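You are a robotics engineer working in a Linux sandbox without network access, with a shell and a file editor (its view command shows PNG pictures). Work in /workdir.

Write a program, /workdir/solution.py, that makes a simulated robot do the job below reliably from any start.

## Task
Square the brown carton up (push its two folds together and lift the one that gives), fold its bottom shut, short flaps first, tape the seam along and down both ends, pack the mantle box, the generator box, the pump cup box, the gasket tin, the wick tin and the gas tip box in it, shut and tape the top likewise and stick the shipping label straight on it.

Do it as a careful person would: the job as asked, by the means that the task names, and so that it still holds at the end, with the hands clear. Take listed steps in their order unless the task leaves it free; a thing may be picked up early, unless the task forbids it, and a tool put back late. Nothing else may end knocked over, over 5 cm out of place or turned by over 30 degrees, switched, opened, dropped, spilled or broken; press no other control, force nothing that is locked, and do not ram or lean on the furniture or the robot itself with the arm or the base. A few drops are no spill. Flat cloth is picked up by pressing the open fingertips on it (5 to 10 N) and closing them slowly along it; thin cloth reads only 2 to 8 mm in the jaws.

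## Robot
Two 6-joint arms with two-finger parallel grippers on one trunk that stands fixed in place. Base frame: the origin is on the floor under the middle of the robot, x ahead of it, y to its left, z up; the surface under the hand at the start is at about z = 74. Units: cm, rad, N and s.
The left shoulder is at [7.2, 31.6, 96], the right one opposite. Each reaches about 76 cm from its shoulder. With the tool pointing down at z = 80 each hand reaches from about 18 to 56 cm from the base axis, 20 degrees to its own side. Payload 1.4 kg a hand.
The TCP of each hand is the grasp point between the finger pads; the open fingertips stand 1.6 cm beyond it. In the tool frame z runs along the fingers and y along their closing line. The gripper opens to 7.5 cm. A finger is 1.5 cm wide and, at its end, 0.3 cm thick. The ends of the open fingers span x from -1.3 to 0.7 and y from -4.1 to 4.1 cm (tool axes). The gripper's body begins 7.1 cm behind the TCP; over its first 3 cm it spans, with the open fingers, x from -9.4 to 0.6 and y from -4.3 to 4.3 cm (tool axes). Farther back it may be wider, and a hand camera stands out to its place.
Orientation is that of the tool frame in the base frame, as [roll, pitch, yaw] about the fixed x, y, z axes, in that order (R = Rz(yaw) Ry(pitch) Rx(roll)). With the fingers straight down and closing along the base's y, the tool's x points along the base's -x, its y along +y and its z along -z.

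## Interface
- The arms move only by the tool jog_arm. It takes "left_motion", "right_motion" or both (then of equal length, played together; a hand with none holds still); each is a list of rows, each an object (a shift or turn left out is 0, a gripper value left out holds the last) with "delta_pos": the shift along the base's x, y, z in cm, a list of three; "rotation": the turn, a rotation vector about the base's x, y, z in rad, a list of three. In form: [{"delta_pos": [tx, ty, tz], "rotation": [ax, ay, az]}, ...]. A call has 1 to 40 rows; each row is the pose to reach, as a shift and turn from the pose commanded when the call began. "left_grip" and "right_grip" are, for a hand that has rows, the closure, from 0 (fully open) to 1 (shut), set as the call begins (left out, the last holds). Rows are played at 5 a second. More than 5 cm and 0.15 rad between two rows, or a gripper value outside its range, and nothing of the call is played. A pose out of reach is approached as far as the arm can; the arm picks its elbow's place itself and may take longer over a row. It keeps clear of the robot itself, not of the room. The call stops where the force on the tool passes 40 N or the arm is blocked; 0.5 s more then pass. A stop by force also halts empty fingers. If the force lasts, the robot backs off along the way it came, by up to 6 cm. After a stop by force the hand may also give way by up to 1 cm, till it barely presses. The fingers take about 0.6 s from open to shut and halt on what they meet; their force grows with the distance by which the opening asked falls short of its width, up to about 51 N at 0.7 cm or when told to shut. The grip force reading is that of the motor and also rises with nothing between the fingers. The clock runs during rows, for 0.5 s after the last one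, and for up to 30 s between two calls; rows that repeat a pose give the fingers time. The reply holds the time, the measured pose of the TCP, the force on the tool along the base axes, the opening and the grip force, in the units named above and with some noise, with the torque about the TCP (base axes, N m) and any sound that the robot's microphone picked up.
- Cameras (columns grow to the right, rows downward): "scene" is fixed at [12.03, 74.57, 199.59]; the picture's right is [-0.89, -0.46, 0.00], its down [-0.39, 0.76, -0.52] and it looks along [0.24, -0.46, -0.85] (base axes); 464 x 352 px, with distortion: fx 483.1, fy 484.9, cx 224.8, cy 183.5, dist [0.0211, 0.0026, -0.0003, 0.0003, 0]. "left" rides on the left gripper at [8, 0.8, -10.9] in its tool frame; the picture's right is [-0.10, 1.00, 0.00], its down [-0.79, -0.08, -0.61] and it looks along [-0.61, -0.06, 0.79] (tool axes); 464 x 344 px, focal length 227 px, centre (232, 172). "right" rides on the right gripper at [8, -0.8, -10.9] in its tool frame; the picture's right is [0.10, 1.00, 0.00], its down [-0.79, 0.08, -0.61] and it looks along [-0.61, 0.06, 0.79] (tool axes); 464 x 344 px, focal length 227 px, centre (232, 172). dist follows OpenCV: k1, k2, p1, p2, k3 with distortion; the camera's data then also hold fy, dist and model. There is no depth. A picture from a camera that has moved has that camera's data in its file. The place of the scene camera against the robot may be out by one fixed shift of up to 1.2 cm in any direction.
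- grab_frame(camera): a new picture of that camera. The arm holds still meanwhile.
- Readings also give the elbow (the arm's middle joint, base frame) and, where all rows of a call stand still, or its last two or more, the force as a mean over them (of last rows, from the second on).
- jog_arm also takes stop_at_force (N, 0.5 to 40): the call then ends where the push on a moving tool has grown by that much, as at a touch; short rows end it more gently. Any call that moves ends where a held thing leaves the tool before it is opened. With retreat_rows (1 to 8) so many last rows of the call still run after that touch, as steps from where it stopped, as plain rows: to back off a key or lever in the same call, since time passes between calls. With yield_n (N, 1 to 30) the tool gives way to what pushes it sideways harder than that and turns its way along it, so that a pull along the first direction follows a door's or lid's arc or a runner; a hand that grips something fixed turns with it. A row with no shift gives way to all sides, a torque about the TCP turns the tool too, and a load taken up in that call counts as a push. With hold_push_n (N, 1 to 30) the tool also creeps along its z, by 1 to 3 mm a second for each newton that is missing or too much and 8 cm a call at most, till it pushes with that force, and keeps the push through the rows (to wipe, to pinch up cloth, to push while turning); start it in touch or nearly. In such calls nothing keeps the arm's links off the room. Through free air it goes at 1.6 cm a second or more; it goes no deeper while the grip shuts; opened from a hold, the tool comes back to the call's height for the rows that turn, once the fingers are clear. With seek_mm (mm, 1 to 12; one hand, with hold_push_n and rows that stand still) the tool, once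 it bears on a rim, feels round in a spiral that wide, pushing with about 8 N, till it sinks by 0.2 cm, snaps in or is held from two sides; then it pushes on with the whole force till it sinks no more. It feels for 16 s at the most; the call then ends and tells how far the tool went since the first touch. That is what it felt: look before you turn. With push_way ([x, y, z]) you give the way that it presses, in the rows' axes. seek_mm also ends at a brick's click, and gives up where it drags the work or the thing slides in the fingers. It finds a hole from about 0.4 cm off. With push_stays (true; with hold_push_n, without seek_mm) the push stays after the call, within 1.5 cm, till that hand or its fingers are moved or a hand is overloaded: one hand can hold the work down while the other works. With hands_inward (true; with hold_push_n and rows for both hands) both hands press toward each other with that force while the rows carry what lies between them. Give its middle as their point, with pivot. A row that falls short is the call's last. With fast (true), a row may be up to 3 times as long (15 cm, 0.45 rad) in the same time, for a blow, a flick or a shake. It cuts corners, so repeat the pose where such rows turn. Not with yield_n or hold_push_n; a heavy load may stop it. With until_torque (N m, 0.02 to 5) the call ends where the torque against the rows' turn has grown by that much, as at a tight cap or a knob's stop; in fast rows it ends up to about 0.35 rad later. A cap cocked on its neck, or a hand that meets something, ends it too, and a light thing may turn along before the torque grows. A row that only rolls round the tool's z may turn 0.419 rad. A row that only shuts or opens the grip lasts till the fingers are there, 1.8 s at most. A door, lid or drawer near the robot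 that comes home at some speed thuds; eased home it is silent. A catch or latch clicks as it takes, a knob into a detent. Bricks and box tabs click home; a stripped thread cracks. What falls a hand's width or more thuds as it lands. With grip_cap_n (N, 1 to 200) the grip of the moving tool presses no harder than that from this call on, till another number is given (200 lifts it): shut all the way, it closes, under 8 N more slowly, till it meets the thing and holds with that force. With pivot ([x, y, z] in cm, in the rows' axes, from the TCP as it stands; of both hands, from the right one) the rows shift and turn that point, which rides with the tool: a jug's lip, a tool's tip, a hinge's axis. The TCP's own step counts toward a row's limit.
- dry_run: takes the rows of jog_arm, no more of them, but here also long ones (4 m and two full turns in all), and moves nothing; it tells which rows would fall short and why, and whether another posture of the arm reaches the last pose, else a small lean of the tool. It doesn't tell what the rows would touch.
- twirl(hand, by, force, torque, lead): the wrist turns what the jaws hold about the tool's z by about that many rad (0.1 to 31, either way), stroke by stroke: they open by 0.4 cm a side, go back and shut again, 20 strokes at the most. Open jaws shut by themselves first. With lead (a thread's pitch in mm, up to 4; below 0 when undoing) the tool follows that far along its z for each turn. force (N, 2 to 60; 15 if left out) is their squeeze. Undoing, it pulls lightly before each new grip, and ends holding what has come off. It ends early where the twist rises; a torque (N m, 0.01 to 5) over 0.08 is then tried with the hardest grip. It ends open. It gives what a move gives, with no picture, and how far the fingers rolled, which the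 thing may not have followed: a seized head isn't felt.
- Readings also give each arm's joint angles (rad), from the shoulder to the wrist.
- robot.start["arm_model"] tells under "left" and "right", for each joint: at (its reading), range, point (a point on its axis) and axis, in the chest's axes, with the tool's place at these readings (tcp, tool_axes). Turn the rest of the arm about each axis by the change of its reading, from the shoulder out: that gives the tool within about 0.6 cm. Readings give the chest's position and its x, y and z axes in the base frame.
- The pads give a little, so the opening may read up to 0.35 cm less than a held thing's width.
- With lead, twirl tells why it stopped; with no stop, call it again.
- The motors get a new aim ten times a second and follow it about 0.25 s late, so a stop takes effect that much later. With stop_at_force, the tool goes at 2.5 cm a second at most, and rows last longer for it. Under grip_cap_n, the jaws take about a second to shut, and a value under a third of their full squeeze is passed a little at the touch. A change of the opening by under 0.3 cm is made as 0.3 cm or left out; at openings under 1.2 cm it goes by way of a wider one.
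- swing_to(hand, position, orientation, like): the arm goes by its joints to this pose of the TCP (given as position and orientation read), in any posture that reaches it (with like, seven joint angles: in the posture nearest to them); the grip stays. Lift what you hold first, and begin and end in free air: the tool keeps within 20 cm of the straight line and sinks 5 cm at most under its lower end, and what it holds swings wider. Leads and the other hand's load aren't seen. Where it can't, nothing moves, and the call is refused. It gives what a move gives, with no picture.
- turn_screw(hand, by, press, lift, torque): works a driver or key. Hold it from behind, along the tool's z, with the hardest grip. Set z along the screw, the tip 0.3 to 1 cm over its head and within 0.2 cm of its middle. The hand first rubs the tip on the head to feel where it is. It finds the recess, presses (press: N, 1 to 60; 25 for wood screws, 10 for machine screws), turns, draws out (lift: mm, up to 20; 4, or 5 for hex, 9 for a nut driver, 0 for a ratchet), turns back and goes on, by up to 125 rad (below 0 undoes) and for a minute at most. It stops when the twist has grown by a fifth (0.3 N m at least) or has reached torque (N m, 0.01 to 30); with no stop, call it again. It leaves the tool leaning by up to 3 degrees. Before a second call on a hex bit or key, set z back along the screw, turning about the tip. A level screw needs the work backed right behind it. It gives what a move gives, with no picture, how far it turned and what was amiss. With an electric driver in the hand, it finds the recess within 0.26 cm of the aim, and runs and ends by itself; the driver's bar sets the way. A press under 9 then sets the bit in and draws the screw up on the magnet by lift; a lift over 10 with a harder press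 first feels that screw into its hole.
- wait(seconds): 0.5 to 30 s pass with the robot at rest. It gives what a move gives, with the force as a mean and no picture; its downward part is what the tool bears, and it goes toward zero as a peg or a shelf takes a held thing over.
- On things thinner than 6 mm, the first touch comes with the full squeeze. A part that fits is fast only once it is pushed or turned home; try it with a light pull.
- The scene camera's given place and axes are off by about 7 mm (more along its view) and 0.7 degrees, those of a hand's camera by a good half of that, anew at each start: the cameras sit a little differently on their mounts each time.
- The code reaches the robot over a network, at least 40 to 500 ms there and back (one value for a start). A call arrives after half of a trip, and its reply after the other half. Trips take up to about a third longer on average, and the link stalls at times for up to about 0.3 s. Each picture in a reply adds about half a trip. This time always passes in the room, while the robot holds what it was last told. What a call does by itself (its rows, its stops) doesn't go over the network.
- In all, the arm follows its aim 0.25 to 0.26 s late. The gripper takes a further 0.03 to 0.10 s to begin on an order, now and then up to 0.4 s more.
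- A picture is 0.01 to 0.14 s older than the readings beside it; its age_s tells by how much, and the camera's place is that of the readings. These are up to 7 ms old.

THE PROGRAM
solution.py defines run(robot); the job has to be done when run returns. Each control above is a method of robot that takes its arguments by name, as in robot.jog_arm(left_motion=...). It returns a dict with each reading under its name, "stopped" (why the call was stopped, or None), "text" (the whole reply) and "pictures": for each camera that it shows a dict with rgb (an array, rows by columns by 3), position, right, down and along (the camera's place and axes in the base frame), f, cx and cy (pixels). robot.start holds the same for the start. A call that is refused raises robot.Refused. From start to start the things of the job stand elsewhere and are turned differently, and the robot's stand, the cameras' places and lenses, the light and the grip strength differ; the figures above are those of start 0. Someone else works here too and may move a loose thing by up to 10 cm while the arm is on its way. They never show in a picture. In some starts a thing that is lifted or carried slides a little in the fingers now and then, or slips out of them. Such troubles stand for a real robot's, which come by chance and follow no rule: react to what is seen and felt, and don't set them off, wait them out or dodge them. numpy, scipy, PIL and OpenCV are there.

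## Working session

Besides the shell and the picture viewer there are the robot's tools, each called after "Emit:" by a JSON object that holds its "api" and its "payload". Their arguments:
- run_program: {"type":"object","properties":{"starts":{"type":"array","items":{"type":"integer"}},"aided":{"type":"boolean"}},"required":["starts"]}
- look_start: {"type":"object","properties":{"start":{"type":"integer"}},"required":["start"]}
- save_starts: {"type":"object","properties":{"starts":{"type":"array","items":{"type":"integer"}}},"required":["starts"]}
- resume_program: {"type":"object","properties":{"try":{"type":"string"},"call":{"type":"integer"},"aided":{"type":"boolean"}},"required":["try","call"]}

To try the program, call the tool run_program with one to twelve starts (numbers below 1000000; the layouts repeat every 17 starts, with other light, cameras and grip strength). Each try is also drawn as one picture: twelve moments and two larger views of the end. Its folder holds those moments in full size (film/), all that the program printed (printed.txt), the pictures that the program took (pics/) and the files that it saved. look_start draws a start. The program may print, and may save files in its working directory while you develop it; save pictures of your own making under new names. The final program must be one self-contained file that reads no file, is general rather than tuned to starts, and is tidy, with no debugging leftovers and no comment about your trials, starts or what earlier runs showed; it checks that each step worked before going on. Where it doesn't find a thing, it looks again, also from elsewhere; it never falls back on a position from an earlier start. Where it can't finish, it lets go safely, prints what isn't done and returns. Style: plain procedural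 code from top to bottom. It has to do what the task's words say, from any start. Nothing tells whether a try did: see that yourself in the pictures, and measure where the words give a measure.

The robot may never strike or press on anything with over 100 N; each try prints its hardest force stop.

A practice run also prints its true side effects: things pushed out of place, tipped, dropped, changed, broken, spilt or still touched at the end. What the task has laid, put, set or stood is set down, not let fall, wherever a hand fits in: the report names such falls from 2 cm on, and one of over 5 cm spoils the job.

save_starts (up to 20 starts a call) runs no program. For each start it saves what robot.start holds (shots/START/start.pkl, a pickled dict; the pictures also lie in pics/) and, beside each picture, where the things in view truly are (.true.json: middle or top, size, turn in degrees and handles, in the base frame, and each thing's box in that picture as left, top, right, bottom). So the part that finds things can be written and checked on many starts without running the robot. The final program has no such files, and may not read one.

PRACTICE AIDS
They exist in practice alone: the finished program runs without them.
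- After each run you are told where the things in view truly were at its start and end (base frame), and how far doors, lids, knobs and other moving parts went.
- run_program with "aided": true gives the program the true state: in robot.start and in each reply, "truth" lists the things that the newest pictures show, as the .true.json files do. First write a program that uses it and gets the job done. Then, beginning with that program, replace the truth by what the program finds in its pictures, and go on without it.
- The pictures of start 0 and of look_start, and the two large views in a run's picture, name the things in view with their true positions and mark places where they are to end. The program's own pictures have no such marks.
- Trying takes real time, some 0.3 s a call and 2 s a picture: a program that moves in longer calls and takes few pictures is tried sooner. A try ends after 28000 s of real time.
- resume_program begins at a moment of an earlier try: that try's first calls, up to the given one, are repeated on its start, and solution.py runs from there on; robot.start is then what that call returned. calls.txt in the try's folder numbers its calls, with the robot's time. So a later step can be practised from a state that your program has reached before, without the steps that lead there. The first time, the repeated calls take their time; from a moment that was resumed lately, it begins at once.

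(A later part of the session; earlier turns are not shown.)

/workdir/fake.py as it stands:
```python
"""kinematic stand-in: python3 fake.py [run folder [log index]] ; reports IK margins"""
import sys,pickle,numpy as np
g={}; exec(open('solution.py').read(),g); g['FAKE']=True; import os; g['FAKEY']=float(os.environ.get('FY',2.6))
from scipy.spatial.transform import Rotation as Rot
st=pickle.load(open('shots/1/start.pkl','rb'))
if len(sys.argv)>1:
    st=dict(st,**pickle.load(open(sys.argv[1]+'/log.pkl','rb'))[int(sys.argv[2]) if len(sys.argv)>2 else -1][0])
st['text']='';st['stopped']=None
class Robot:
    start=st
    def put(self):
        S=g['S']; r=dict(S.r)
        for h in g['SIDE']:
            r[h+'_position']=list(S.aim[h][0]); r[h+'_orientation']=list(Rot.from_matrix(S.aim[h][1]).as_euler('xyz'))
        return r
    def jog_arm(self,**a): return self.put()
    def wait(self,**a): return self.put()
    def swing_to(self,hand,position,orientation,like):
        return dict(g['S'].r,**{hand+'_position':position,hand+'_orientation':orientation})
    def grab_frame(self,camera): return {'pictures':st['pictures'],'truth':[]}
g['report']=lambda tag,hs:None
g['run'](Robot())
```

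```bash
cd /workdir && cat lib0.py lib1.py
```

```text
import math, pickle
import cv2
import numpy as np
from scipy.spatial.transform import Rotation as Rot
np.set_printoptions(precision=2, suppress=True, linewidth=160)
SIDE = {'left': 1.0, 'right': -1.0}
X, Y, Z = np.eye(3)
TABLE = 74.0
def vec(*a): return np.array(a, float)
def unit(v):
    v = np.asarray(v, float)
    return v / np.linalg.norm(v)
def turn(axis, deg): return Rot.from_rotvec(unit(axis) * math.radians(deg)).as_matrix()
def tool(z, x):
    z = unit(z); x = np.asarray(x, float); x = unit(x - z * (x @ z))
    return np.array([x, np.cross(z, x), z]).T
R0 = np.array([[0, 0, 1.], [0, 1, 0], [-1, 0, 0]])
LO = np.array([-2.58, -1.536, 0.035, -1.536, 0.035, -2.06]); HI = np.array([3.02, 2.06, 3.054, 1.536, 3.107, 2.06])
L1, L2, B2 = 26.4, math.hypot(24.5, 6), math.atan2(6, 24.5)
def wrap(a): return (a + math.pi) % (2 * math.pi) - math.pi
def ik(h, p, R):
    """joint angles (six), margin to the nearest limit in rad, and points of the arm"""
    s = SIDE[h]
    w = p - 16.63 * R[:, 2] - 4.4 * R[:, 0]
    d = w - vec(6, 30 * s, 95.98)
    a1 = math.atan2(d[1], d[0])
    c1, s1 = math.cos(a1), math.sin(a1)
    M = np.array([[c1, s1, 0], [-s1, c1, 0], [0, 0, 1]]) @ R @ R0.T
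    a5 = math.asin(max(-1, min(1, M[1, 0])))
    pit = math.atan2(-M[2, 0], M[0, 0])
    a6 = math.atan2(-M[1, 2], M[1, 1])
    r = math.hypot(d[0], d[1]) - 2 - 7.4 * math.cos(pit); z = d[2] + 7.4 * math.sin(pit)
    D = math.hypot(r, z)
    c = (D * D - L1 * L1 - L2 * L2) / (2 * L1 * L2)
    e = math.acos(max(-1, min(1, c)))
    a2 = math.atan2(r, z) - math.atan2(L2 * math.sin(e), L1 + L2 * math.cos(e))
    a3 = e - (math.pi / 2 - B2)
    a4 = wrap(pit - a2 - a3)
    q = np.array([-s * a1, a2, a3 + math.pi / 2, a4, math.pi / 2 + s * a5, -s * a6])
    m = min((q - LO).min(), (HI - q).min(), (L1 + L2 - D) / 10)
    u = vec(c1, s1, 0); sh = vec(6, 30 * s, 95.98) + 2 * u
    return q, m, np.array([sh, sh + L1 * (u * math.sin(a2) + Z * math.cos(a2)), sh + r * u + z * Z, w])
def Rof(o): return Rot.from_euler('xyz', o).as_matrix()
def rv(A, B): return Rot.from_matrix(B @ A.T).as_rotvec()
def fk(h, q):
    """TCP, tool axes, and each joint's point and axis"""
    s = SIDE[h]
    steps = [(vec(6, 30 * s, 95.98), -s * Z, q[0]), (2 * X, Y, q[1]), (L1 * Z, Y, q[2] - math.pi / 2), (vec(24.5, 0, 6), Y, q[3]),
             (7.4 * X, s * Z, q[4] - math.pi / 2), (0 * X, -s * X, q[5])]
    p, R, pts, axs = np.zeros(3), np.eye(3), [], []
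    for off, ax, a in steps:
        p = p + R @ off; pts.append(p); axs.append(R @ ax)
        R = R @ Rot.from_rotvec(ax * a).as_matrix()
    return p + R @ vec(16.63, 0, -4.4), R @ R0, np.array(pts), np.array(axs)
def jac(h, q):
    p, R, pts, axs = fk(h, q)
    return np.vstack([np.cross(axs, p - pts).T / 100, axs.T])
KP = np.array([80, 80, 80, 10, 10, 10.])
def loaded(h, p, R, F, T=(0, 0, 0)):
    q = ik(h, np.asarray(p, float), R)[0]
    return fk(h, q + jac(h, q).T @ np.r_[F, T] / KP)[:2]
def outward(h, p): return unit((np.asarray(p, float) - vec(6, 30 * SIDE[h], 0)) * [1, 1, 0])
def lean(h, p, R, want=0.12):
    """R, leant away from the shoulder by as little as reaching p takes"""
    ax = np.cross(outward(h, p), Z)
    for a in range(0, 62, 2):
        A = turn(ax, a) @ R
        if ik(h, np.asarray(p, float), A)[1] > want: break
    return A
def project(cam, P):
    d = np.asarray(P, float) - cam['position']
    z = d @ cam['along']; x = d @ cam['right'] / z; y = d @ cam['down'] / z
    if 'dist' in cam:
        k1, k2, p1, p2, k3 = cam['dist']; r2 = x * x + y * y; k = 1 + r2 * (k1 + r2 * (k2 + r2 * k3))
        x, y = x * k + 2 * p1 * x * y + p2 * (r2 + 2 * x * x), y * k + p1 * (r2 + 2 * y * y) + 2 * p2 * x * y
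    return np.stack([cam['cx'] + cam['f'] * x, cam['cy'] + cam.get('fy', cam['f']) * y], -1)
CAPS=np.array([[4.01,-6.49,-3.39,-8.55,5.74,-.46,.21],[-4.43,.57,-7.07,-2.34,.46,-16.74,.73],[3.52,1.25,-8.02,11.33,.02,-11.65,.6],[-6,-10.24,-11.95,-.4,7.65,-9.77,.85],[1.47,-1.59,7.25,-6.7,-4.31,-4.29,.54],[-10.36,-5.82,-10.33,-13.29,4.26,-13.87,.59]])
def apart(P):
    c=[]
    for h in SIDE:
        p,R=P[h][:2]; m=vec(1,SIDE[h],1); J=ik(h,p,R)[2]
        c.append((np.r_[p+(CAPS[:,:3]*m)@R.T,J[:3]],np.r_[p+(CAPS[:,3:6]*m)@R.T,J[1:]],np.r_[CAPS[:,6],5.72,4.06,2.71]))
    (a,b,r),(c,d,q)=c; a=a[:,None];b=b[:,None]
    u=b-a;v=d-c;w=a-c; A=(u*u).sum(-1)+1e-9;B=(u*v).sum(-1);C=(v*v).sum(-1)+1e-9;D=(u*w).sum(-1);E=(v*w).sum(-1)
    s=np.clip((B*E-C*D)/(A*C-B*B+1e-9),0,1); t=np.clip((B*s+E)/C,0,1); s=np.clip((B*t-D)/A,0,1)
    M=np.linalg.norm(w+s[...,None]*u-t[...,None]*v,axis=-1)-r[:,None]-q
    return M.min(),np.unravel_index(M.argmin(),M.shape)
BAND = np.array([4.5, 13, 9, 5, 5, 7]) * 1e-3
class S: pass
FAKE = False; FAKEY = 2.6
def init(robot):
    S.robot = robot; S.r = robot.start; S.n = 0; S.truth = {}; S.log = []; S.W = {}
    S.cmd, S.aim, S.off, S.bias = {}, {}, {}, {}
    for h in SIDE: resync(h)
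def resync(h):
    S.cmd[h] = pose(h); S.aim[h] = pose(h) + (np.zeros(3),); S.off[h] = np.zeros(6); S.bias[h] = np.zeros(6)
def pose(h): return np.array(S.r[h + '_position'], float), Rof(S.r[h + '_orientation'])
def force(h): return np.array(S.r[h + '_contact_force'], float)
def fm(v, d=1): return '[' + ' '.join('%.*f' % (d, x) for x in v) + ']'
def extra(r):
    return ' | '.join(l[:170] for l in r['text'].split('\n') if not l.startswith(('clock', 'left_', 'right_', 'chest', 'stopped')) and 'joints allow' not in l and 'stops so far' not in l)
def report(tag, hs):
    S.log.append(({k: v for k, v in S.r.items() if k not in ('pictures', 'arm_model')}, dict(S.cmd), dict(S.aim)))
    pickle.dump(S.log, open('log.pkl', 'wb'))
    if tag in ('#', 'fix') and not S.r['stopped'] and not extra(S.r): return
    for h in hs:
        p, R = pose(h)
        print('%d %s %s p%s e%s a%s F%s w%.2f' % (S.n, tag, h[0], fm(p), fm(p - S.aim[h][0]), fm(np.degrees(rv(S.aim[h][1], R)), 0), fm(force(h), 0), S.r[h + '_gripper_width']), *([(S.r['stopped'] or '')[:110], extra(S.r)] if h == hs[-1] else []))
def wrench(h, R, F):
    W, com, tip = S.W.get('load_' + h, (0, np.zeros(3), np.zeros(3)))
    W = S.W.get('carry_' + h, 0)
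    return np.r_[F + W * Z, (np.cross(R @ com, W * Z) + np.cross(R @ tip, F)) / 100]
def path(moves, step=2.6, ang=0.08, grip=None, tag='', hold=0, **kw):
    """moves: hand -> list of (p, R[, F]); equal lengths"""
    hs = list(moves); aims = {h: [] for h in hs}; cur = {h: S.aim[h] for h in hs}
    for k in range(len(moves[hs[0]])):
        nxt = {h: (np.asarray(moves[h][k][0], float), moves[h][k][1], np.asarray(moves[h][k][2], float) if len(moves[h][k]) > 2 else np.zeros(3)) for h in hs}
        n = max(max(np.linalg.norm(nxt[h][0] - cur[h][0]) / step, np.linalg.norm(rv(cur[h][1], nxt[h][1])) / ang, np.linalg.norm(nxt[h][2] - cur[h][2]) / 1.8) for h in hs)
        n = max(1, math.ceil(n))
        for h in hs:
            (p0, A, F0), (p1, B, F1) = cur[h], nxt[h]; w = rv(A, B)
            aims[h] += [(p0 + (p1 - p0) * i / n, Rot.from_rotvec(w * i / n).as_matrix() @ A, F0 + (F1 - F0) * i / n) for i in range(1, n + 1)]
        cur = nxt
    for h in hs: aims[h] += [aims[h][-1]] * hold
    for i in range(0, len(aims[hs[0]]), 40):
        a = dict(kw); worst = (9,); tr={h:[] for h in hs}
        for h in hs:
            p0, A = S.cmd[h]; q0 = ik(h, *S.aim[h][:2])[0]; rows = []
            for p, R, F in aims[h][i:i + 40]:
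                q, m, _ = ik(h, p, R)
                if FAKE: m = min(m, (_[3][0] - 24 + (_[3][2] - 84) * 1.5) / 10 + .05) if _[3][2] < 90 else m
                if FAKE and m < worst[0]: worst = (m, h, p, q)
                if m < -.03 and not FAKE: raise RuntimeError('IK %s %s %s %s' % (h, tag, fm(p), fm(q, 2)))
                S.off[h] = np.clip(S.off[h] + 4 * (q - q0), -BAND, BAND); q0 = q
                W = S.W.get('carry_' + h, 0); S.W['carry_' + h] = W + np.clip(S.W.get('load_' + h, (0,))[0] - W, -.7, .7)
                c = fk(h, np.clip(q + S.off[h] + S.bias[h] + jac(h, q).T @ wrench(h, R, F) / KP, LO + .005, HI - .005))[:2]
                rows.append({'delta_pos': [float(v) for v in c[0] - p0], 'rotation': [float(v) for v in rv(A, c[1])]})
                S.cmd[h] = c; S.aim[h] = (p, R, F); tr[h].append(c)
            a[h + '_motion'] = rows
            if grip and h in grip: a[h + '_grip'] = grip[h]
        if FAKE and worst[0] < .08: print('MARGIN %.2f' % worst[0], worst[1], tag, S.n, fm(worst[2]), fm(worst[3], 2))
        if FAKE:
            d,k=min((apart({h:tr[h][k] if h in hs else S.cmd[h] for h in SIDE}),k) for k in range(len(rows)))
            if d[0]<2: print('CLOSE %.1f pair %d%d call %d row %d/%d'%(d[0],*d[1],S.n,k,len(rows)),*[fm((tr[h][k] if h in hs else S.cmd[h])[0]) for h in SIDE])
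        S.r = S.robot.jog_arm(**a); S.n += 1
        report(tag, hs)
        if S.r['stopped'] or 'out of reach' in S.r['text']:
            for h in hs: resync(h)
            return False
    return True
def go(h, p, R=None, F=(0, 0, 0), grip=None, **kw):
    return path({h: [(p, S.aim[h][1] if R is None else R, F)]}, grip=None if grip is None else {h: grip}, **kw)
def grip(h, g, hold=3, **kw): return go(h, *S.aim[h], grip=g, hold=hold, tag='grip', **kw)
def trim(h, tol=0.12, n=2):
    for i in range(n):
        p, R = pose(h)
        if np.linalg.norm(p - S.aim[h][0]) < tol: break
        e = ik(h, *S.aim[h][:2])[0] - ik(h, p, R)[0]
        q = ik(h, *S.cmd[h])[0] - ik(h, p, R)[0]
        new = np.where(np.abs(e) > .002, np.sign(e) * BAND, S.off[h])
        S.bias[h] += np.where(new * S.off[h] > 0, e, 0); S.off[h] = new
        go(h, *S.aim[h], tag='fix')
def swing(h, p, R):
    q, m, _ = ik(h, np.asarray(p, float), R)
    if m < 0: print('  IK! swing', q)
    S.r = S.robot.swing_to(hand=h, position=[float(v) for v in p], orientation=[float(v) for v in Rot.from_matrix(R).as_euler('xyz')], like=[float(v) for v in np.insert(q, 2, 0)]); S.n += 1
    resync(h); S.cmd[h] = (np.asarray(p, float), R); S.aim[h] = S.cmd[h] + (np.zeros(3),); report('swing', [h])
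def snap(c):
    r = S.robot.grab_frame(camera=c); S.n += 1
    S.truth = {o['name']: o for o in r.get('truth') or []}
    return r['pictures'][c]
def carton(all=False):
    t = S.truth
    s = ' '.join('%s=%.0f' % (''.join(w[0] for w in n.split()[2:]), o['now']) for n, o in t.items() if 'now' in o and 'carton' in n and 'back wall' not in n and (all or abs(o['now']) > 2.6) and 'right wall' not in n)
    for n in ['brown carton'] + ['red tape gun'] * ('load_right' in S.W):
        if n in t: s += ' | %s %s y%.0f t%.0f' % (n.split()[-1], fm(t[n]['centre']), t[n]['yaw'], t[n]['tilt'])
    print('   T', S.n, s)
def flat(cam='scene'):
    if FAKE: return vec(50 if FAKEY>-10 else 54,FAKEY+7.5,74),-Y,X
    snap(cam);carton()
    o=S.truth['brown carton inside']; c=np.array(o['top']);c[2]=74
    u=turn(Z,o['yaw'])@X; n=np.cross(Z,u)
    return c+4.45*n,u,n
def touch(h, p, R, down=1.0):
    """p: where the TCP should meet the surface; returns the height at which it does"""
    go(h, p - down * Z, R, step=.35, tag='#', hold=1)
    return pose(h)[0][2]
def back(cam='scene'):
    """frame of the back wall: origin at flat-coordinates (0,0) on its inner face, columns u,n,m"""
    if FAKE: return np.zeros(3),np.eye(3)
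    snap(cam); carton()
    o=S.truth['brown carton back wall']; n=-unit(o['axis']); d=np.array(o['pivot'])-o['centre']; d-=n*(d@n)
    u=turn(n,-.9)@unit(d); m=np.cross(u,n)
    return np.array(o['pivot'])-26*u, np.array([u,n,m]).T
def save(name, cam):
    c = snap(cam); cv2.imwrite(name + '.png', c['rgb'][:, :, ::-1]); return c
def look(h, at, frm, up):
    """tool pose that puts the camera of hand h at frm, looking at at; up: rough direction of the tool's x"""
    s = SIDE[h]; al = unit([-.61, -.06 * s, .79]); A = tool(al, X); B = tool(np.asarray(at, float) - frm, up); R = B @ A.T
    return np.asarray(frm, float) - R @ vec(8, .8 * s, -10.9), R
def gun():
    o = S.truth['red tape gun']; f = turn(Z, o['yaw']) @ X; t = np.cross(Z, f)
    return np.array(o['centre']) + 14.15 * f - 5.05 * t, f, t
def ongun(roller, f, t, sig=30, a=19.5):
    s = np.cross(f, t); g = math.radians(sig)
    return roller - a * f + 2.8 * t, tool(f * math.sin(g) - s * math.cos(g), -f * math.cos(g) - s * math.sin(g))
def gunpose(roller, d, lam):
    l = math.radians(lam)
    return roller, -Z * math.cos(l) - d * math.sin(l), -d * math.cos(l) + Z * math.sin(l)
def box(cam='scene',guess=None):
    """centre and axes u,n,m of the squared carton"""
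    if FAKE: return guess or (vec(45,-5,86.7),np.array([X,-Z,Y]).T)
    snap(cam); carton()
    o=S.truth['brown carton back wall']; n=-unit(o['axis']); d=np.array(o['pivot'])-o['centre']; d-=n*(d@n)
    u=turn(n,-.9)@unit(d); m=np.cross(u,n); t=math.radians(180-o['now'])
    return np.array(o['centre'])-7.5*(u*math.cos(t)+m*math.sin(t))-.18*m, np.array([u,n,m]).T
def margin(h,L): return min(ik(h,np.asarray(w[0],float),w[1])[1] for w in L)
def both(L,**kw):
    return path({h:[f(h) for f in L] for h in SIDE},**kw)
def effort(h):
    """force that the hand exerts, from the joints' deflection"""
    q=ik(h,*pose(h))[0]; R=pose(h)[1]; d=ik(h,*S.cmd[h])[0]-q; w0=wrench(h,R,0*X); d-=jac(h,q).T@w0/KP; d=d-np.clip(d,-BAND*.7,BAND*.7); J=jac(h,q).T@np.array([wrench(h,R,e)-w0 for e in np.eye(3)]).T
    return np.linalg.lstsq(J/(KP*BAND)[:,None],d/BAND,rcond=None)[0]
```

```bash
cd /workdir && cat lib2.py job.py mk.py
```

```text
def see(cam='scene'):
    if not FAKE: snap(cam); carton()
def frame(guess):
    if FAKE: return guess
    see(); o=S.truth['brown carton']; f=-turn(Z,o['yaw'])@X; w=np.cross(Z,f)
    return np.array(o['centre'])-7.67*w,f,w
def moment(a,width): return .11*width*(a-max(0,.62*(a-10)))
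def jointwise(h,*L,n=8):
    """waypoints through the poses L, evenly spaced in the joints"""
    qs=[ik(h,*w[:2])[0] for w in (S.aim[h],)+L]
    return [fk(h,a+(b-a)*k/n)[:2] for a,b in zip(qs,qs[1:]) for k in range(1,n+1)]
PS=-12
def flapframe(u,n,b):
    b,ps=np.radians([b,PS]); d=n*np.cos(b)-Z*np.sin(b)
    return tool(d*np.cos(ps)+u*np.sin(ps),u)
def hook():
    c,u,n=flat(); S.W.update(c=c,u=u,n=n)
    P=tool(-Z+.5*n+.75*u,-n)
    def ap(z): return c+9*u+1.5*n+Z*z-1.5*P[:,2]
    R=flapframe(u,n,30)
    def at(nn,z,w=7.5,R=R): return c+14*u+nn*n+Z*z-1.6*R[:,2]+(w/2+.3)*R[:,1]*np.sign(R[2,1])-.5*R[:,0]
    path({'left':[(ap(14)-10*u,P),(ap(3.5),P)],'right':[(at(-12,12)+6*u,R),(at(-14,3),R)]},tag='#',grip={'left':1,'right':0})
    path({'left':[(ap(.5),P),(ap(.5),P,-12*Z)]},step=.4,tag='#')
    zr=touch('right',at(-14,0),R)-at(0,0)[2]
    path({'right':[(at(-14,zr),R),(at(-11,zr),R)]},step=.4,tag='#')
    n0=(pose('right')[0]-at(0,0))@n
    go('right',at(n0+.1,zr+1.4),R,1*n+1*Z,step=.4,tag='#')
    go('right',at(n0+3,zr+.9),R,4*n+1*Z,step=.4,tag='#')
    n1=(pose('right')[0]-at(0,0))@n
    print('zr %.1f n0 %.1f n1 %.1f'%(zr,n0,n1))
    go('right',at(n1,zr+.7),R,step=.4,tag='#')
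    path({'left':[(ap(.5),P),(ap(4),P),(ap(10)-12*u,P)]},step=2,tag='#')
    R2=flapframe(u,n,27)
    go('right',at(n1+1.2,zr+7.5,.4,R2),R2,step=1,grip=1,hold=4)
def square():
    u,n=S.W['u'],S.W['n']; gu,gn=13.5,-12
    far=(pose('right')[0]-gu*u+23.8*n)*[1,1,0]+74*Z
    def at(h,t,push=0,back=0,up=0):
        pit=np.interp(t,[60,100],[15,0]); T=turn(-u,pit); N,M=T@n,T@Z
        a=u*math.cos(math.radians(t))+M*math.sin(math.radians(t))
        fold=far-12.9*N+(np.interp(t,[35,90],[0,13])-11.2)*u+.35*M
        G=fold+15*a+(gu-4)*u+gn*N+np.interp(t,[0,30],[1.8,1])*M; C=fold-2*N
        F=unit(G-C)*push
        if h=='right': return G,flapframe(u,n,np.interp(t,[0,30],[27,20])+pit-15+np.interp(t,[100,130],[0,8])),-F-np.interp(t,[75,100],[0,6])*Z
        R=tool(-Z+.4*n+np.interp(t,[40,100],[.05,.8])*u,-n)
        tip=C-(.4+back)*u; tip=tip+R[:,2]*(tip[2]-74.8)/-R[2,2]
        return tip-1.5*R[:,2]+up*Z,R,F
    path({'left':[at('left',2,0,4,9),at('left',2,0,3)]},tag='#',step=1.5)
    go('left',*at('left',2,0,-.5),step=.6,tag='#')
    both([lambda h:at(h,2,12)],step=.6,tag='#')
    for t,f in ((20,14),(40,13),(60,8),(80,4),(100,2)):
        both([lambda h:at(h,t,f)],step=.8,tag='#')
        if t in (40,60): see()
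    both([lambda h:at(h,118,0,5,2),lambda h:at(h,134,0,10,3)],step=.7,tag='#'); see()
    p,R,_=S.aim['left']
    path({'right':[at('right',110),at('right',90)[:2]],'left':[(p+10*Z-4*u,R),(vec(35,25,102),R)]},step=1.2,tag='#')
def stand():
    u,n=S.W['u'],S.W['n']; C=S.W['C']=vec(47,-5,74)
    p,R=S.aim['right'][:2]
    Rg=np.array([u,n,Z])@flapframe(u,n,0)
    def at(pitch,yaw): return turn(Z,-yaw)@turn(Y,pitch)@np.array([-Y,X,Z]).T@Rg
    end=C+vec(1.5,-8.6,24.7)
    path({'right':[(p+5*Z,at(30,0)),(vec(38,(p[1]+end[1])/2,103),at(60,0)),(end+vec(-6,0,4),at(80,45)),(end+vec(-3,0,2),at(96,90))]},step=1.5,ang=.07,tag='#')
    go('right',end,turn(Y,-6)@at(96,90),step=.5,hold=2);see()
def true_up():
    B=pose('right')[0]*[1,1,0]+vec(-1.5,.7,96.5)
    L=tool(vec(.15,-.4,-1),Y)
    def at(t,gap=0): return B-11*X+11*(turn(Z,t)@X)+(.6+gap)*X-1.5*L[:,2],L
    path({'left':[(at(74,3)[0]+vec(0,2,4.5),L),at(74,3)]},tag='#',step=1.5)
    go('left',*at(108),step=.6,tag='#',hold=2);see()
    go('left',*at(85,2),step=.8,tag='#')
    p,R=S.aim['right'][:2]
    go('right',p,R,grip=.7,hold=2,tag='#')
    path({'right':[(p+vec(-1.5,-1.5,5),tool(vec(.5,.3,-1),R[:,0]))],'left':[(at(85,2)[0]+vec(-2,6,6),tool(vec(.3,-.4,-1),Y))]},tag='#');see()
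def arc(H,o,a,rho,off=0):
    r=math.radians(a)
    return H+rho*(Z*math.cos(r)-o*math.sin(r))+off*(o*math.cos(r)+Z*math.sin(r))
def tilted(d,deg): return d*math.sin(math.radians(deg))-Z*math.cos(math.radians(deg))
def show(a,h):
    if not FAKE: print(a,fm(effort(h),0),fm(pose(h)[0]-S.aim[h][0]),end='');see()
def brace(h,H,o,gap=0,up=0):
    """fingertips against the wall under the crease H, whose outward normal is o"""
    w=np.cross(Z,o); side=w*np.sign(w[1])*SIDE[h] if abs(o[0])>.7 else -X
    if o[0]>.7:
        p=H+(.9+gap)*o+1*side+(up-1.8)*Z; return p,lean(h,p,tool(.25*o-.75*side-Z,side))
    R=tool(-1.3*o-.6*side-Z,-Z) if o[0]<-.7 else tool(-1.5*o-Z,-Z)
    p=H+(.5+gap)*o+(up-1)*Z-1.5*R[:,2]
    return p,lean(h,p,R)
def push(h,H,o,a,gap=0,k=1,wide=1):
    R=tool(tilted(-o,np.interp(a,[40,90,125],[50,35,15])),o)
    if wide>1: R=tool(R[:,2]+.35*X,o)
    F=-k*wide*(np.interp(a,[0,15,30,60,90],[0,6.5,6,2.5,0])*o+np.interp(a,[0,15,50,90,110,125],[0,3,3.5,4,4.5,5])*Z)
    return arc(H,o,a,np.interp(a,[20,70],[6 if wide==1 else 4.7,5.2]),.6+gap)-1.5*R[:,2],R,F
def park(C,hs=SIDE):
    P={h:C*[1,1,0]+vec(-3,19*SIDE[h],103) for h in hs}
    path({h:[(P[h],lean(h,P[h],tool(vec(.4,-.5*SIDE[h],-1),SIDE[h]*Y)))] for h in hs},tag='#',step=3,ang=.12)
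def far_flap():
    C,f,w=frame((vec(47,-5,86.7),X,Y)); C[2]=91.8; H=C+11*f
    def at(a,gap=0,k=1):
        z=unit(np.interp(a,[0,40,90],[.35,.35,.4])*w-Z+np.interp(a,[0,40,90],[.95,.9,.25])*f); R=tool(z,-w)
        up=R[:,1]*np.sign(R[2,1]); V=k*np.interp(a,[0,10,30,60,90,110],[7,8,6,5,6,9])
        return (arc(H,f,a,7.5)+z+.4*up if a<=40 else arc(H,f,a,5,.5)-1.5*z)+gap*Z,R,-V*Z
    path({'left':[brace('left',C-11*f,-f,4,10),brace('left',C-11*f,-f,2.5)]},tag='#')
    path({'right':[at(0,3,0)],'left':[brace('left',C-11*f,-f,0)]},grip={'right':1,'left':1},tag='#')
    path({'right':[at(0,0,0),at(0)]},step=.6,tag='#')
    for a in (30,60,90,125):
        if not path({'right':[at(b) for b in (a-20,a-10,a)]},step=.6,tag='#',hold=2): break
        show(a,'right')
    path({'right':[at(100,0,.4),at(90,0,0),at(80,4,0),at(60,10,0)],'left':[brace('left',C-11*f,-f,g,u) for g,u in ((1,0),(2,0),(4,5),(4,11))]},step=1.5,tag='#')
    park(C)
def fold(h,b,C,o,half,top,wide):
    """hand h folds the flap on the side o while hand b braces the opposite wall"""
    H,B=C+half*o,C-half*o
    over=lambda p,R,*F:(p*[1,1,0]+103*Z,lean(h,p*[1,1,0]+103*Z,R))
    path({h:[over(*push(h,H,o,0,4,0,wide)),push(h,H,o,0,3,0,wide)],b:[brace(b,B,-o,2.5,11),brace(b,B,-o,2.5)]},grip={h:.3 if wide==1 else 1,b:1 if wide==1 else .2},tag='#',step=2)
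    path({b:[brace(b,B,-o)],h:[push(h,H,o,0,0,0,wide)]},step=.6,tag='#')
    last=0
    for a in top:
        L=[push(h,H,o,c,wide=wide) for c in np.linspace(last,a,4)[1:]]; last=a
        if not path({h:L,b:[brace(b,B,-o)+(-.8*o*(l[2]@o),) for l in L]},step=.6,tag='#',hold=2): break
        show(a,h)
    path({h:[push(h,H,o,75,0,0,wide),push(h,H,o,50,2,0,wide),over(*push(h,H,o,20,3,0,wide))],b:[brace(b,B,-o,1),brace(b,B,-o,2.5,2),brace(b,B,-o,2.5,11)]},step=1.5,tag='#')
    park(C)
def near_flap():
    C,f,w=frame((vec(47,-5,86.7),X,Y)); C[2]=91.8
    fold('right','left',C,-f,11,(15,30,60,90),1)
def crimp(sg):
    C,f,w=frame((vec(47,-5,86.7),X,Y)); C[2]=91.8; o=sg*f; H=C+11*o-3.6*w
    def at(d,x):
        p=H-x*o-d*Z; R=lean('right',p+1.6*Z,tool(-Z-.06*w,-w),.08); return p-1.6*R[:,2],R
    path({'right':[at(-10,1.1),at(-5,1.1)]},grip={'right':.3},tag='#')
    for d,x,wd in ((-1.2,1.1,5.25),(-1.2,.9,6.4),(2.2,.9,6.4),(2.2,.9,4.4),(4.2,1,4.4),(4.2,.9,2.7 if sg<0 else 3),(2,1.2,4.6)):
        go('right',*at(d,x),-2.5*Z*(wd!=4.6),step=.6,tag='#',grip=1-wd/7.5,hold=3)
        if wd<4.5: show(wd,'right')
    path({'right':[at(-3,1.2),at(-10,1.2)]},step=1,tag='#');see()
def crimps(): crimp(-1);crimp(1);park(vec(45,-5,0))
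def front_flap():
    C,f,w=frame((vec(47,-5,86.7),X,Y)); C[2]=92.1
    fold('left','right',C,w,7.5,(15,30,60,102),1.5)
def back_flap():
    C,f,w=frame((vec(47,-5,86.7),X,Y)); C[2]=92.1
    fold('right','left',C,-w,7.5,(15,30,60,102),1.5);see()
GUESS=(vec(44,-7.5,86.7),turn(Z,2)@X,turn(Z,2)@Y)
SIG=35
def slide():
    if not FAKE: see(); assert all(S.truth.get('brown carton %s bottom flap'%k,{'now':50})['now']>35 for k in ('front','back'))
    C,f,w=frame((vec(47.5,-7,86.7),turn(Z,12)@X,turn(Z,12)@Y)); C[2]=91; C2=vec(44,-7.5,91); w2=turn(Z,2)@Y
    def at(C,w,gap=0,up=0,F=0): return lambda h:brace(h,C+7.6*SIDE[h]*w,SIDE[h]*w,gap,up)+(-F*SIDE[h]*w,)
    both([at(C,w,4,9),at(C,w,2.5)],tag='#',grip={'left':0,'right':0},step=2)
    both([at(C,w),at(C,w,F=3),at(C2,w2,F=3)],step=.6,ang=.04,tag='#',hold=2)
    both([at(C2,w2),at(C2,w2,2),at(C2,w2,5,9)],step=1,tag='#');park(C2);see()
def gunat(roller,d,lam,F=0*X): return ongun(*gunpose(roller,d,lam),SIG,18.7)+(F,)
def roller():
    p,R=pose('right'); return p+R@S.W['load_right'][2]
def take_gun():
    if FAKE: r,f,t=vec(67.6,-29.2,78.1),X,Y
    else: see(); r,f,t=gun()
    S.W['gun']=r,f,t; p,R=ongun(r,f,t,SIG,18.7)
    path({'right':[(p-12*R[:,2]+6*Z,R),(p-5*R[:,2],R)]},tag='#',grip={'right':.2},grip_cap_n=200)
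    go('right',p,R,step=.6,hold=2,tag='#'); grip('right',1,hold=5)
    S.W['load_right']=(5,R.T@(r-14*f+4*t-p),R.T@(r-p))
    go('right',p+10*Z,R,step=.8,hold=2);see()
def hold(C,f,w,x,up=0,V=0):
    R=tool(-Z+(.7+.06*up)*f,-f); return C+x*f+up*Z-1.6*R[:,2],R,-V*Z
def press_flaps():
    C,f,w=frame(GUESS); C[2]=92.4
    path({'left':[hold(C,f,w,-7,10),hold(C,f,w,-7,5.5)]},grip={'left':.1},tag='#')
    path({'left':[hold(C,f,w,-7,3.5,3),hold(C,f,w,-7,0,7),hold(C,f,w,-7,0,15)]},step=.5);see()
def gun_up():
    C,f,w=frame(GUESS); C[2]=92.4; S.W['box']=C,f,w; d=-f
    p,R=S.aim['right'][:2]; p1,R1,_=gunat(C+14*f-5*Z,d,15)
    Rm=Rot.from_rotvec(rv(R,R1)*.5).as_matrix()@R
    L=jointwise('right',(p+vec(-2,0,12),turn(Y,-15)@R),gunat(C+14.5*f-12*w-1*Z,d,35),gunat(C+14.5*f-6*w-4*Z,d,20),(p1,R1),n=5)
    if FAKE: print('CLOSE',*[fm(p+R@S.W['load_right'][2],0) for p,R in L])
    path({'right':L},step=2,hold=2);see()
    print(fm(roller()-C))
def tape():
    C,f,w=S.W['box']; d=-f
    def st(tag,*L,**k):
        path({'right':[gunat(C+x*f+z*Z,d,l,H*f-V*Z) for x,z,l,H,V in L]},step=.5,ang=.05,tag='#',hold=2)
        if not FAKE: print(tag,fm(np.array([f,w,Z])@(roller()-C)),fm(effort('right'),0),S.r['right_gripper_width'],end='');see()
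    st('wall',(12.55,-5.2,11,0,0),(12.55,-5.2,11,-3,0))
    st('up',(12.55,-2.5,15,-3,-2))
    st('rim',(12.55,0,22,-3,-2))
    st('over',(12.2,.85,25,-3,2),(11.3,1.2,25,-2,5),(8,1.2,25,-2,6))
    st('top',(6,1.2,20,-2,6)); save('t1','right')
    R=tool(-Z-1.1*w+.3*f,-f)
    def side(up,V=0): return C+4*f+6*w+up*Z-1.5*R[:,2],R,-V*Z
    path({'left':[hold(C,f,w,-7,0),hold(C,f,w,-7,3),(side(5)[0]-8*f+6*w,R),(side(4)[0]+4*w,R),side(2)]},step=1.5,tag='#',grip={'left':.1});see()
    path({'left':[side(0),side(0,12)]},step=.5,tag='#');see()
    st('top',(-3,1.2,30,-2,6))
    st('top',(-11.3,1.2,38,-2,6))
    st('over',(-12.2,.85,40,1,4),(-12.55,0,40,3,2))
    st('down',(-12.55,-5.4,40,3,2))
    st('cut',(-12.55,-5.4,28,3,2))
    st('cut',(-13,-5.4,18,3,2))
    st('off',(-16,-5.4,18,0,0)); save('t2','right');save('t3','left')
STAGES=[hook,square,stand,true_up,far_flap,near_flap,crimps,front_flap,back_flap,slide,take_gun,press_flaps,gun_up,tape]
"""python3 mk.py [run folder, last stage done [, stage to stop after]] -> solution.py"""
import sys,pickle,base64,os,py_compile
src=''.join(open(f).read() for f in ('lib0.py','lib1.py','lib2.py','job.py'))
blob=None; a=sys.argv[1:]
if a and a[0].startswith('runs'):
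    st=pickle.load(open(a[0]+'/states.pkl','rb'))[a[1]]; a=a[2:]
    blob=base64.b64encode(pickle.dumps(st)).decode(); print('resume call',st['n'])
src+='\nBLOB=%r\nSTOP=%r\n'%(blob,a[0] if a else None)+'''
def run(robot):
    import base64
    init(robot); names=[f.__name__ for f in STAGES]; k=0; states={}
    if BLOB:
        st=pickle.loads(base64.b64decode(BLOB)); k=names.index(st.pop('stage'))+1; r=st.pop('r')
        for a,v in st.items(): setattr(S,a,v)
        if FAKE: S.r=dict(S.r,**r)
    for f in STAGES[k:]:
        print('--',f.__name__,S.n); f()
        states[f.__name__]=pickle.loads(pickle.dumps(dict({a:getattr(S,a) for a in ('cmd','aim','off','bias','n','W')},stage=f.__name__,r={k:v for k,v in S.r.items() if k not in ('pictures','arm_model','truth')})))
        if not FAKE: pickle.dump(states,open('states.pkl','wb'))
        if f.__name__==STOP: break
'''
open('solution.py','w').write(src); py_compile.compile('solution.py',doraise=True)
os.system('python3 fake.py 2>&1 | grep -E "^--|MARGIN|Error|line|CLOSE"')
```

```bash
cd /workdir && python3 - <<'E'
s=open('job.py').read()
s=s.replace("(4.2,1,4.4),(4.2,.9,2.7 if sg<0 else 3),(2,1.2,4.6))","(4.7,1,4.4),(4.7,.7,2.0),(2,1.2,4.6))")
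open('job.py','w').write(s)
E
python3 mk.py runs/067_start1 near_flap; cat fake.py | head -40; cat lg.py
```

```text
-- crimps 60
-- front_flap 79
CLOSE 0.2 pair 44 call 81 row 5/8 [44.0 -0.6 96.5] [46.2 -11.3 93.5]
CLOSE -0.5 pair 44 call 82 row 2/5 [44.0 -1.5 95.8] [46.2 -11.5 93.4]
CLOSE -0.4 pair 44 call 83 row 0/8 [44.0 -1.5 95.4] [46.3 -11.7 93.2]
-- back_flap 87
CLOSE 0.2 pair 44 call 89 row 5/8 [46.4 1.1 93.2] [44.0 -9.5 96.2]
CLOSE -0.6 pair 44 call 90 row 2/5 [46.4 1.3 93.0] [43.7 -8.7 95.3]
CLOSE -0.3 pair 44 call 91 row 0/8 [46.5 1.6 92.9] [43.7 -8.7 94.9]
-- slide 95
MARGIN 0.03 right # 95 [50.3 -20.1 99.8] [-0.10 0.24 1.96 0.31 0.34 -2.03]
-- take_gun 99
-- press_flaps 103
-- gun_up 105
CLOSE [67 -29 92] [67 -29 95] [67 -29 98] [66 -29 102] [65 -29 105] [66 -28 101] [66 -27 97] [64 -25 94] [62 -22 92] [59 -19 91] [59 -18 91] [59 -17 90] [59 -15 90] [59 -14 89] [59 -13 88] [59 -12 88] [59 -11 88] [58 -9 88] [58 -8 88] [58 -7 87]
-- tape 107
CLOSE 1.7 pair 50 call 113 row 2/33 [34.2 -6.1 89.2] [45.4 -7.1 110.9]
resume call 60
"""kinematic stand-in: python3 fake.py [run folder [log index]] ; reports IK margins"""
import sys,pickle,numpy as np
g={}; exec(open('solution.py').read(),g); g['FAKE']=True; import os; g['FAKEY']=float(os.environ.get('FY',2.6))
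from scipy.spatial.transform import Rotation as Rot
st=pickle.load(open('shots/1/start.pkl','rb'))
if len(sys.argv)>1:
    st=dict(st,**pickle.load(open(sys.argv[1]+'/log.pkl','rb'))[int(sys.argv[2]) if len(sys.argv)>2 else -1][0])
st['text']='';st['stopped']=None
class Robot:
    start=st
    def put(self):
        S=g['S']; r=dict(S.r)
        for h in g['SIDE']:
            r[h+'_position']=list(S.aim[h][0]); r[h+'_orientation']=list(Rot.from_matrix(S.aim[h][1]).as_euler('xyz'))
        return r
    def jog_arm(self,**a): return self.put()
    def wait(self,**a): return self.put()
    def swing_to(self,hand,position,orientation,like):
        return dict(g['S'].r,**{hand+'_position':position,hand+'_orientation':orientation})
    def grab_frame(self,camera): return {'pictures':st['pictures'],'truth':[]}
g['report']=lambda tag,hs:None
g['run'](Robot())
import sys,pickle,glob
exec(open('lib0.py').read())
L=pickle.load(open(glob.glob('runs/%s_*'%sys.argv[1])[0]+'/log.pkl','rb')); h={'l':'left','r':'right'}[sys.argv[2]]
for i in range(int(sys.argv[3]),min(len(L),int(sys.argv[4]))):
    r,c,a=L[i]; p=np.array(r[h+'_position']); print(i,'%.1f'%r['clock'],p.round(1),(p-a[h][0]).round(1),Rof(r[h+'_orientation'])[:,2],r[h+'_gripper_width'],r[h+'_gripper_force'],np.round(r[h+'_contact_force']))
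```

Emit:
{"api": "resume_program", "payload": {"try": "runs/067_start1", "call": 60, "aided": true}}

```text
start 1: the program crashed; ended at 282 s after 75 calls; force stops 0; side effects: or carton back bottom is still touched; or carton front bottom is still touched; picture: runs/072_start1/film.png
truly, at the start (base frame, cm): brown carton middle [51.4, 10.1, 74.2], turned -88.0 degrees; mantle box middle [43.4, 39.2, 76.7], turned 67.0 degrees; brown carton inside top [46.9, 9.9, 81.8], turned -88.0 degrees; generator box middle [63.7, 32.1, 76.4], turned 68.0 degrees; pump cup box middle [47.1, 49.1, 76.6], turned 72.0 degrees; gasket tin middle [53.0, 35.1, 76.4], turned 67.0 degrees; wick tin middle [56.9, 45.4, 76.8], turned 72.0 degrees; gas tip box middle [67.6, 42.4, 76.5], turned 72.0 degrees; shipping label middle [54.4, -39.9, 82.7], turned -89.0 degrees; brown carton back bottom flap middle [43.0, -5.2, 75.1], turned to 0.0 degrees (shut 90.0, open 0.0); brown carton front bottom flap middle [42.5, 9.8, 74.2], turned to 0.0 degrees (shut 90.0, open 0.0); brown carton left bottom flap middle [42.8, 13.3, 74.8], turned to 0.0 degrees (shut 90.0, open 0.0); brown carton back wall middle [51.9, -4.9, 75.1], turned to 178.0 degrees (shut 90.0, open 0.0); brown carton left wall middle [51.3, 13.6, 74.8], turned to 2.0 degrees (shut 90.0, open 0.0); brown carton back top flap middle [60.7, -4.7, 75.1], turned to 0.0 degrees (shut 90.0, open 0.0); red tape gun middle [53.5, -24.4, 78.1], turned 1.0 degrees
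truly, at the end (base frame, cm): brown carton middle [46.0, 0.0, 86.6], turned -178.0 degrees; mantle box middle [43.4, 39.2, 76.7], turned 67.0 degrees; brown carton inside top [46.3, -7.7, 91.1], turned -178.0 degrees; generator box middle [63.7, 32.1, 76.4], turned 68.0 degrees; pump cup box middle [47.1, 49.1, 76.6], turned 72.0 degrees; gasket tin middle [53.0, 35.1, 76.4], turned 67.0 degrees; wick tin middle [56.9, 45.4, 76.8], turned 72.0 degrees; gas tip box middle [67.6, 42.4, 76.5], turned 72.0 degrees; shipping label middle [54.4, -39.9, 82.7], turned -89.0 degrees; brown carton right bottom flap middle [38.8, -8.0, 91.3], turned to 90.3 degrees (shut 90.0, open 0.0); brown carton right wall middle [35.0, -8.1, 86.6], turned to 88.9 degrees (shut 90.0, open 0.0); brown carton back bottom flap middle [46.1, -11.6, 92.2], turned to 82.9 degrees (shut 90.0, open 0.0); brown carton front bottom flap middle [46.1, -3.8, 91.7], turned to 90.3 degrees (shut 90.0, open 0.0); brown carton back wall middle [46.3, -15.4, 86.6], turned to 91.1 degrees (shut 90.0, open 0.0); red tape gun middle [50.9, -27.9, 78.1], turned 3.0 degrees; brown carton right top flap middle [35.0, -8.1, 78.1], turned to 0.8 degrees (shut 90.0, open 0.0)
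truly, parts that move: brown carton back bottom flap turns from 90 (shut) to 0 (open) degrees: 0 at the start, -6.3 to 90.3 on the way, 82.9 at the end; brown carton front bottom flap turns from 90 (shut) to 0 (open) degrees: 0 at the start, 0 to 90.3 on the way, 90.3 at the end; brown carton left bottom flap turns from 90 (shut) to 0 (open) degrees: 0 at the start, 0 to 172 on the way, 94.5 at the end; brown carton back wall turns from 90 (shut) to 0 (open) degrees: 178 at the start, 91.1 to 178 on the way, 91.1 at the end; brown carton left wall turns from 90 (shut) to 0 (open) degrees: 2 at the start, 2 to 88.9 on the way, 88.9 at the end; brown carton back top flap turns from 90 (shut) to 0 (open) degrees: 0 at the start, 0 to 0 on the way, 0 at the end; brown carton right bottom flap turns from 90 (shut) to 0 (open) degrees: 44.4 at the start, 44.4 to 160.7 on the way, 90.3 at the end; brown carton right wall turns from 90 (shut) to 0 (open) degrees: 87.2 at the start, 87.2 to 88.9 on the way, 88.9 at the end
lap 102
   T 103 bbf=-6 fbf=48 rbf=89 lbf=95 | carton [48.1 0.1 86.6] y-172 t90
15 [-0 8 -4] [-0.9 0.5 -1.0]   T 107 bbf=19 fbf=48 rbf=89 lbf=95 lw=87 | carton [48.1 0.2 86.6] y-172 t90
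30 [0 8 -4] [-0.8 0.4 -1.0]   T 109 bbf=33 fbf=48 rbf=89 lbf=95 lw=87 | carton [48.1 0.2 86.6] y-172 t90
60 [1 4 -6] [-0.7 -0.6 -0.8]   T 111 bbf=54 fbf=48 rbf=89 lbf=95 lw=87 | carton [48.1 0.2 86.6] y-172 t90
102 [3 2 -9] [-0.5 -0.8 0.4]   T 113 bbf=90 fbf=48 rbf=90 lbf=95 lw=88 | carton [48.1 0.2 86.6] y-172 t90
   T 116 fbf=48 bbf=48 rbf=88 lbf=95 lw=89 | carton [48.2 1.2 86.6] y-170 t90
-- slide 116
   T 117 fbf=48 bbf=48 rbf=88 lbf=95 lw=89 | carton [48.2 1.2 86.6] y-170 t90
   T 118 fbf=48 bbf=48 rbf=88 lbf=95 lw=89 | carton [48.2 1.2 86.6] y-170 t90
   T 123 fbf=48 bbf=48 rbf=88 lbf=94 | carton [46.0 0.1 86.6] y-178 t90
-- take_gun 123
   T 124 fbf=48 bbf=48 rbf=88 lbf=94 | carton [46.0 0.1 86.6] y-178 t90
127 grip r p[48.9 -26.8 77.9] e[-0.1 -0.1 -0.2] a[0 0 1] F[-3 1 2] w2.18  
128  r p[51.6 -26.6 90.9] e[2.6 0.2 2.8] a[1 -8 1] F[1 0 0] w0.00 stopped in row 14 (right hand): the held thing left the tool; the commanded pose is now the measured one 
   T 129 bbf=48 fbf=48 lbf=94 lw=89 | carton [46.0 0.1 86.6] y-178 t90 | gun [50.9 -27.9 78.1] y3 t0
-- press_flaps 129
   T 130 bbf=48 fbf=48 lbf=94 lw=89 | carton [46.0 0.1 86.6] y-178 t90 | gun [50.9 -27.9 78.1] y3 t0
132  l p[38.6 -8.3 93.3] e[0.2 -0.5 -0.4] a[-0 0 1] F[-1 2 15] w6.72  
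   T 133 rbf=90 bbf=83 fbf=90 | carton [46.0 0.0 86.6] y-178 t90 | gun [50.9 -27.9 78.1] y3 t0
-- gun_up 133
   T 134 rbf=90 bbf=83 fbf=90 | carton [46.0 0.0 86.6] y-178 t90 | gun [50.9 -27.9 78.1] y3 t0
Traceback (most recent call last):
  File "solution.py", line 434, in run
    print('--',f.__name__,S.n); f()
                                ~^^
  File "solution.py", line 398, in gun_up
    path({'right':L},step=2,hold=2);see()
    ~~~~^^^^^^^^^^^^^^^^^^^^^^^^^^^
  File "solution.py", line 145, in path
    S.r = S.robot.jog_arm(**a); S.n += 1
          ~~~~~~~~~~~~~~~^^^^^
Refused: row 1 steps farther than a row can; nothing moved
```

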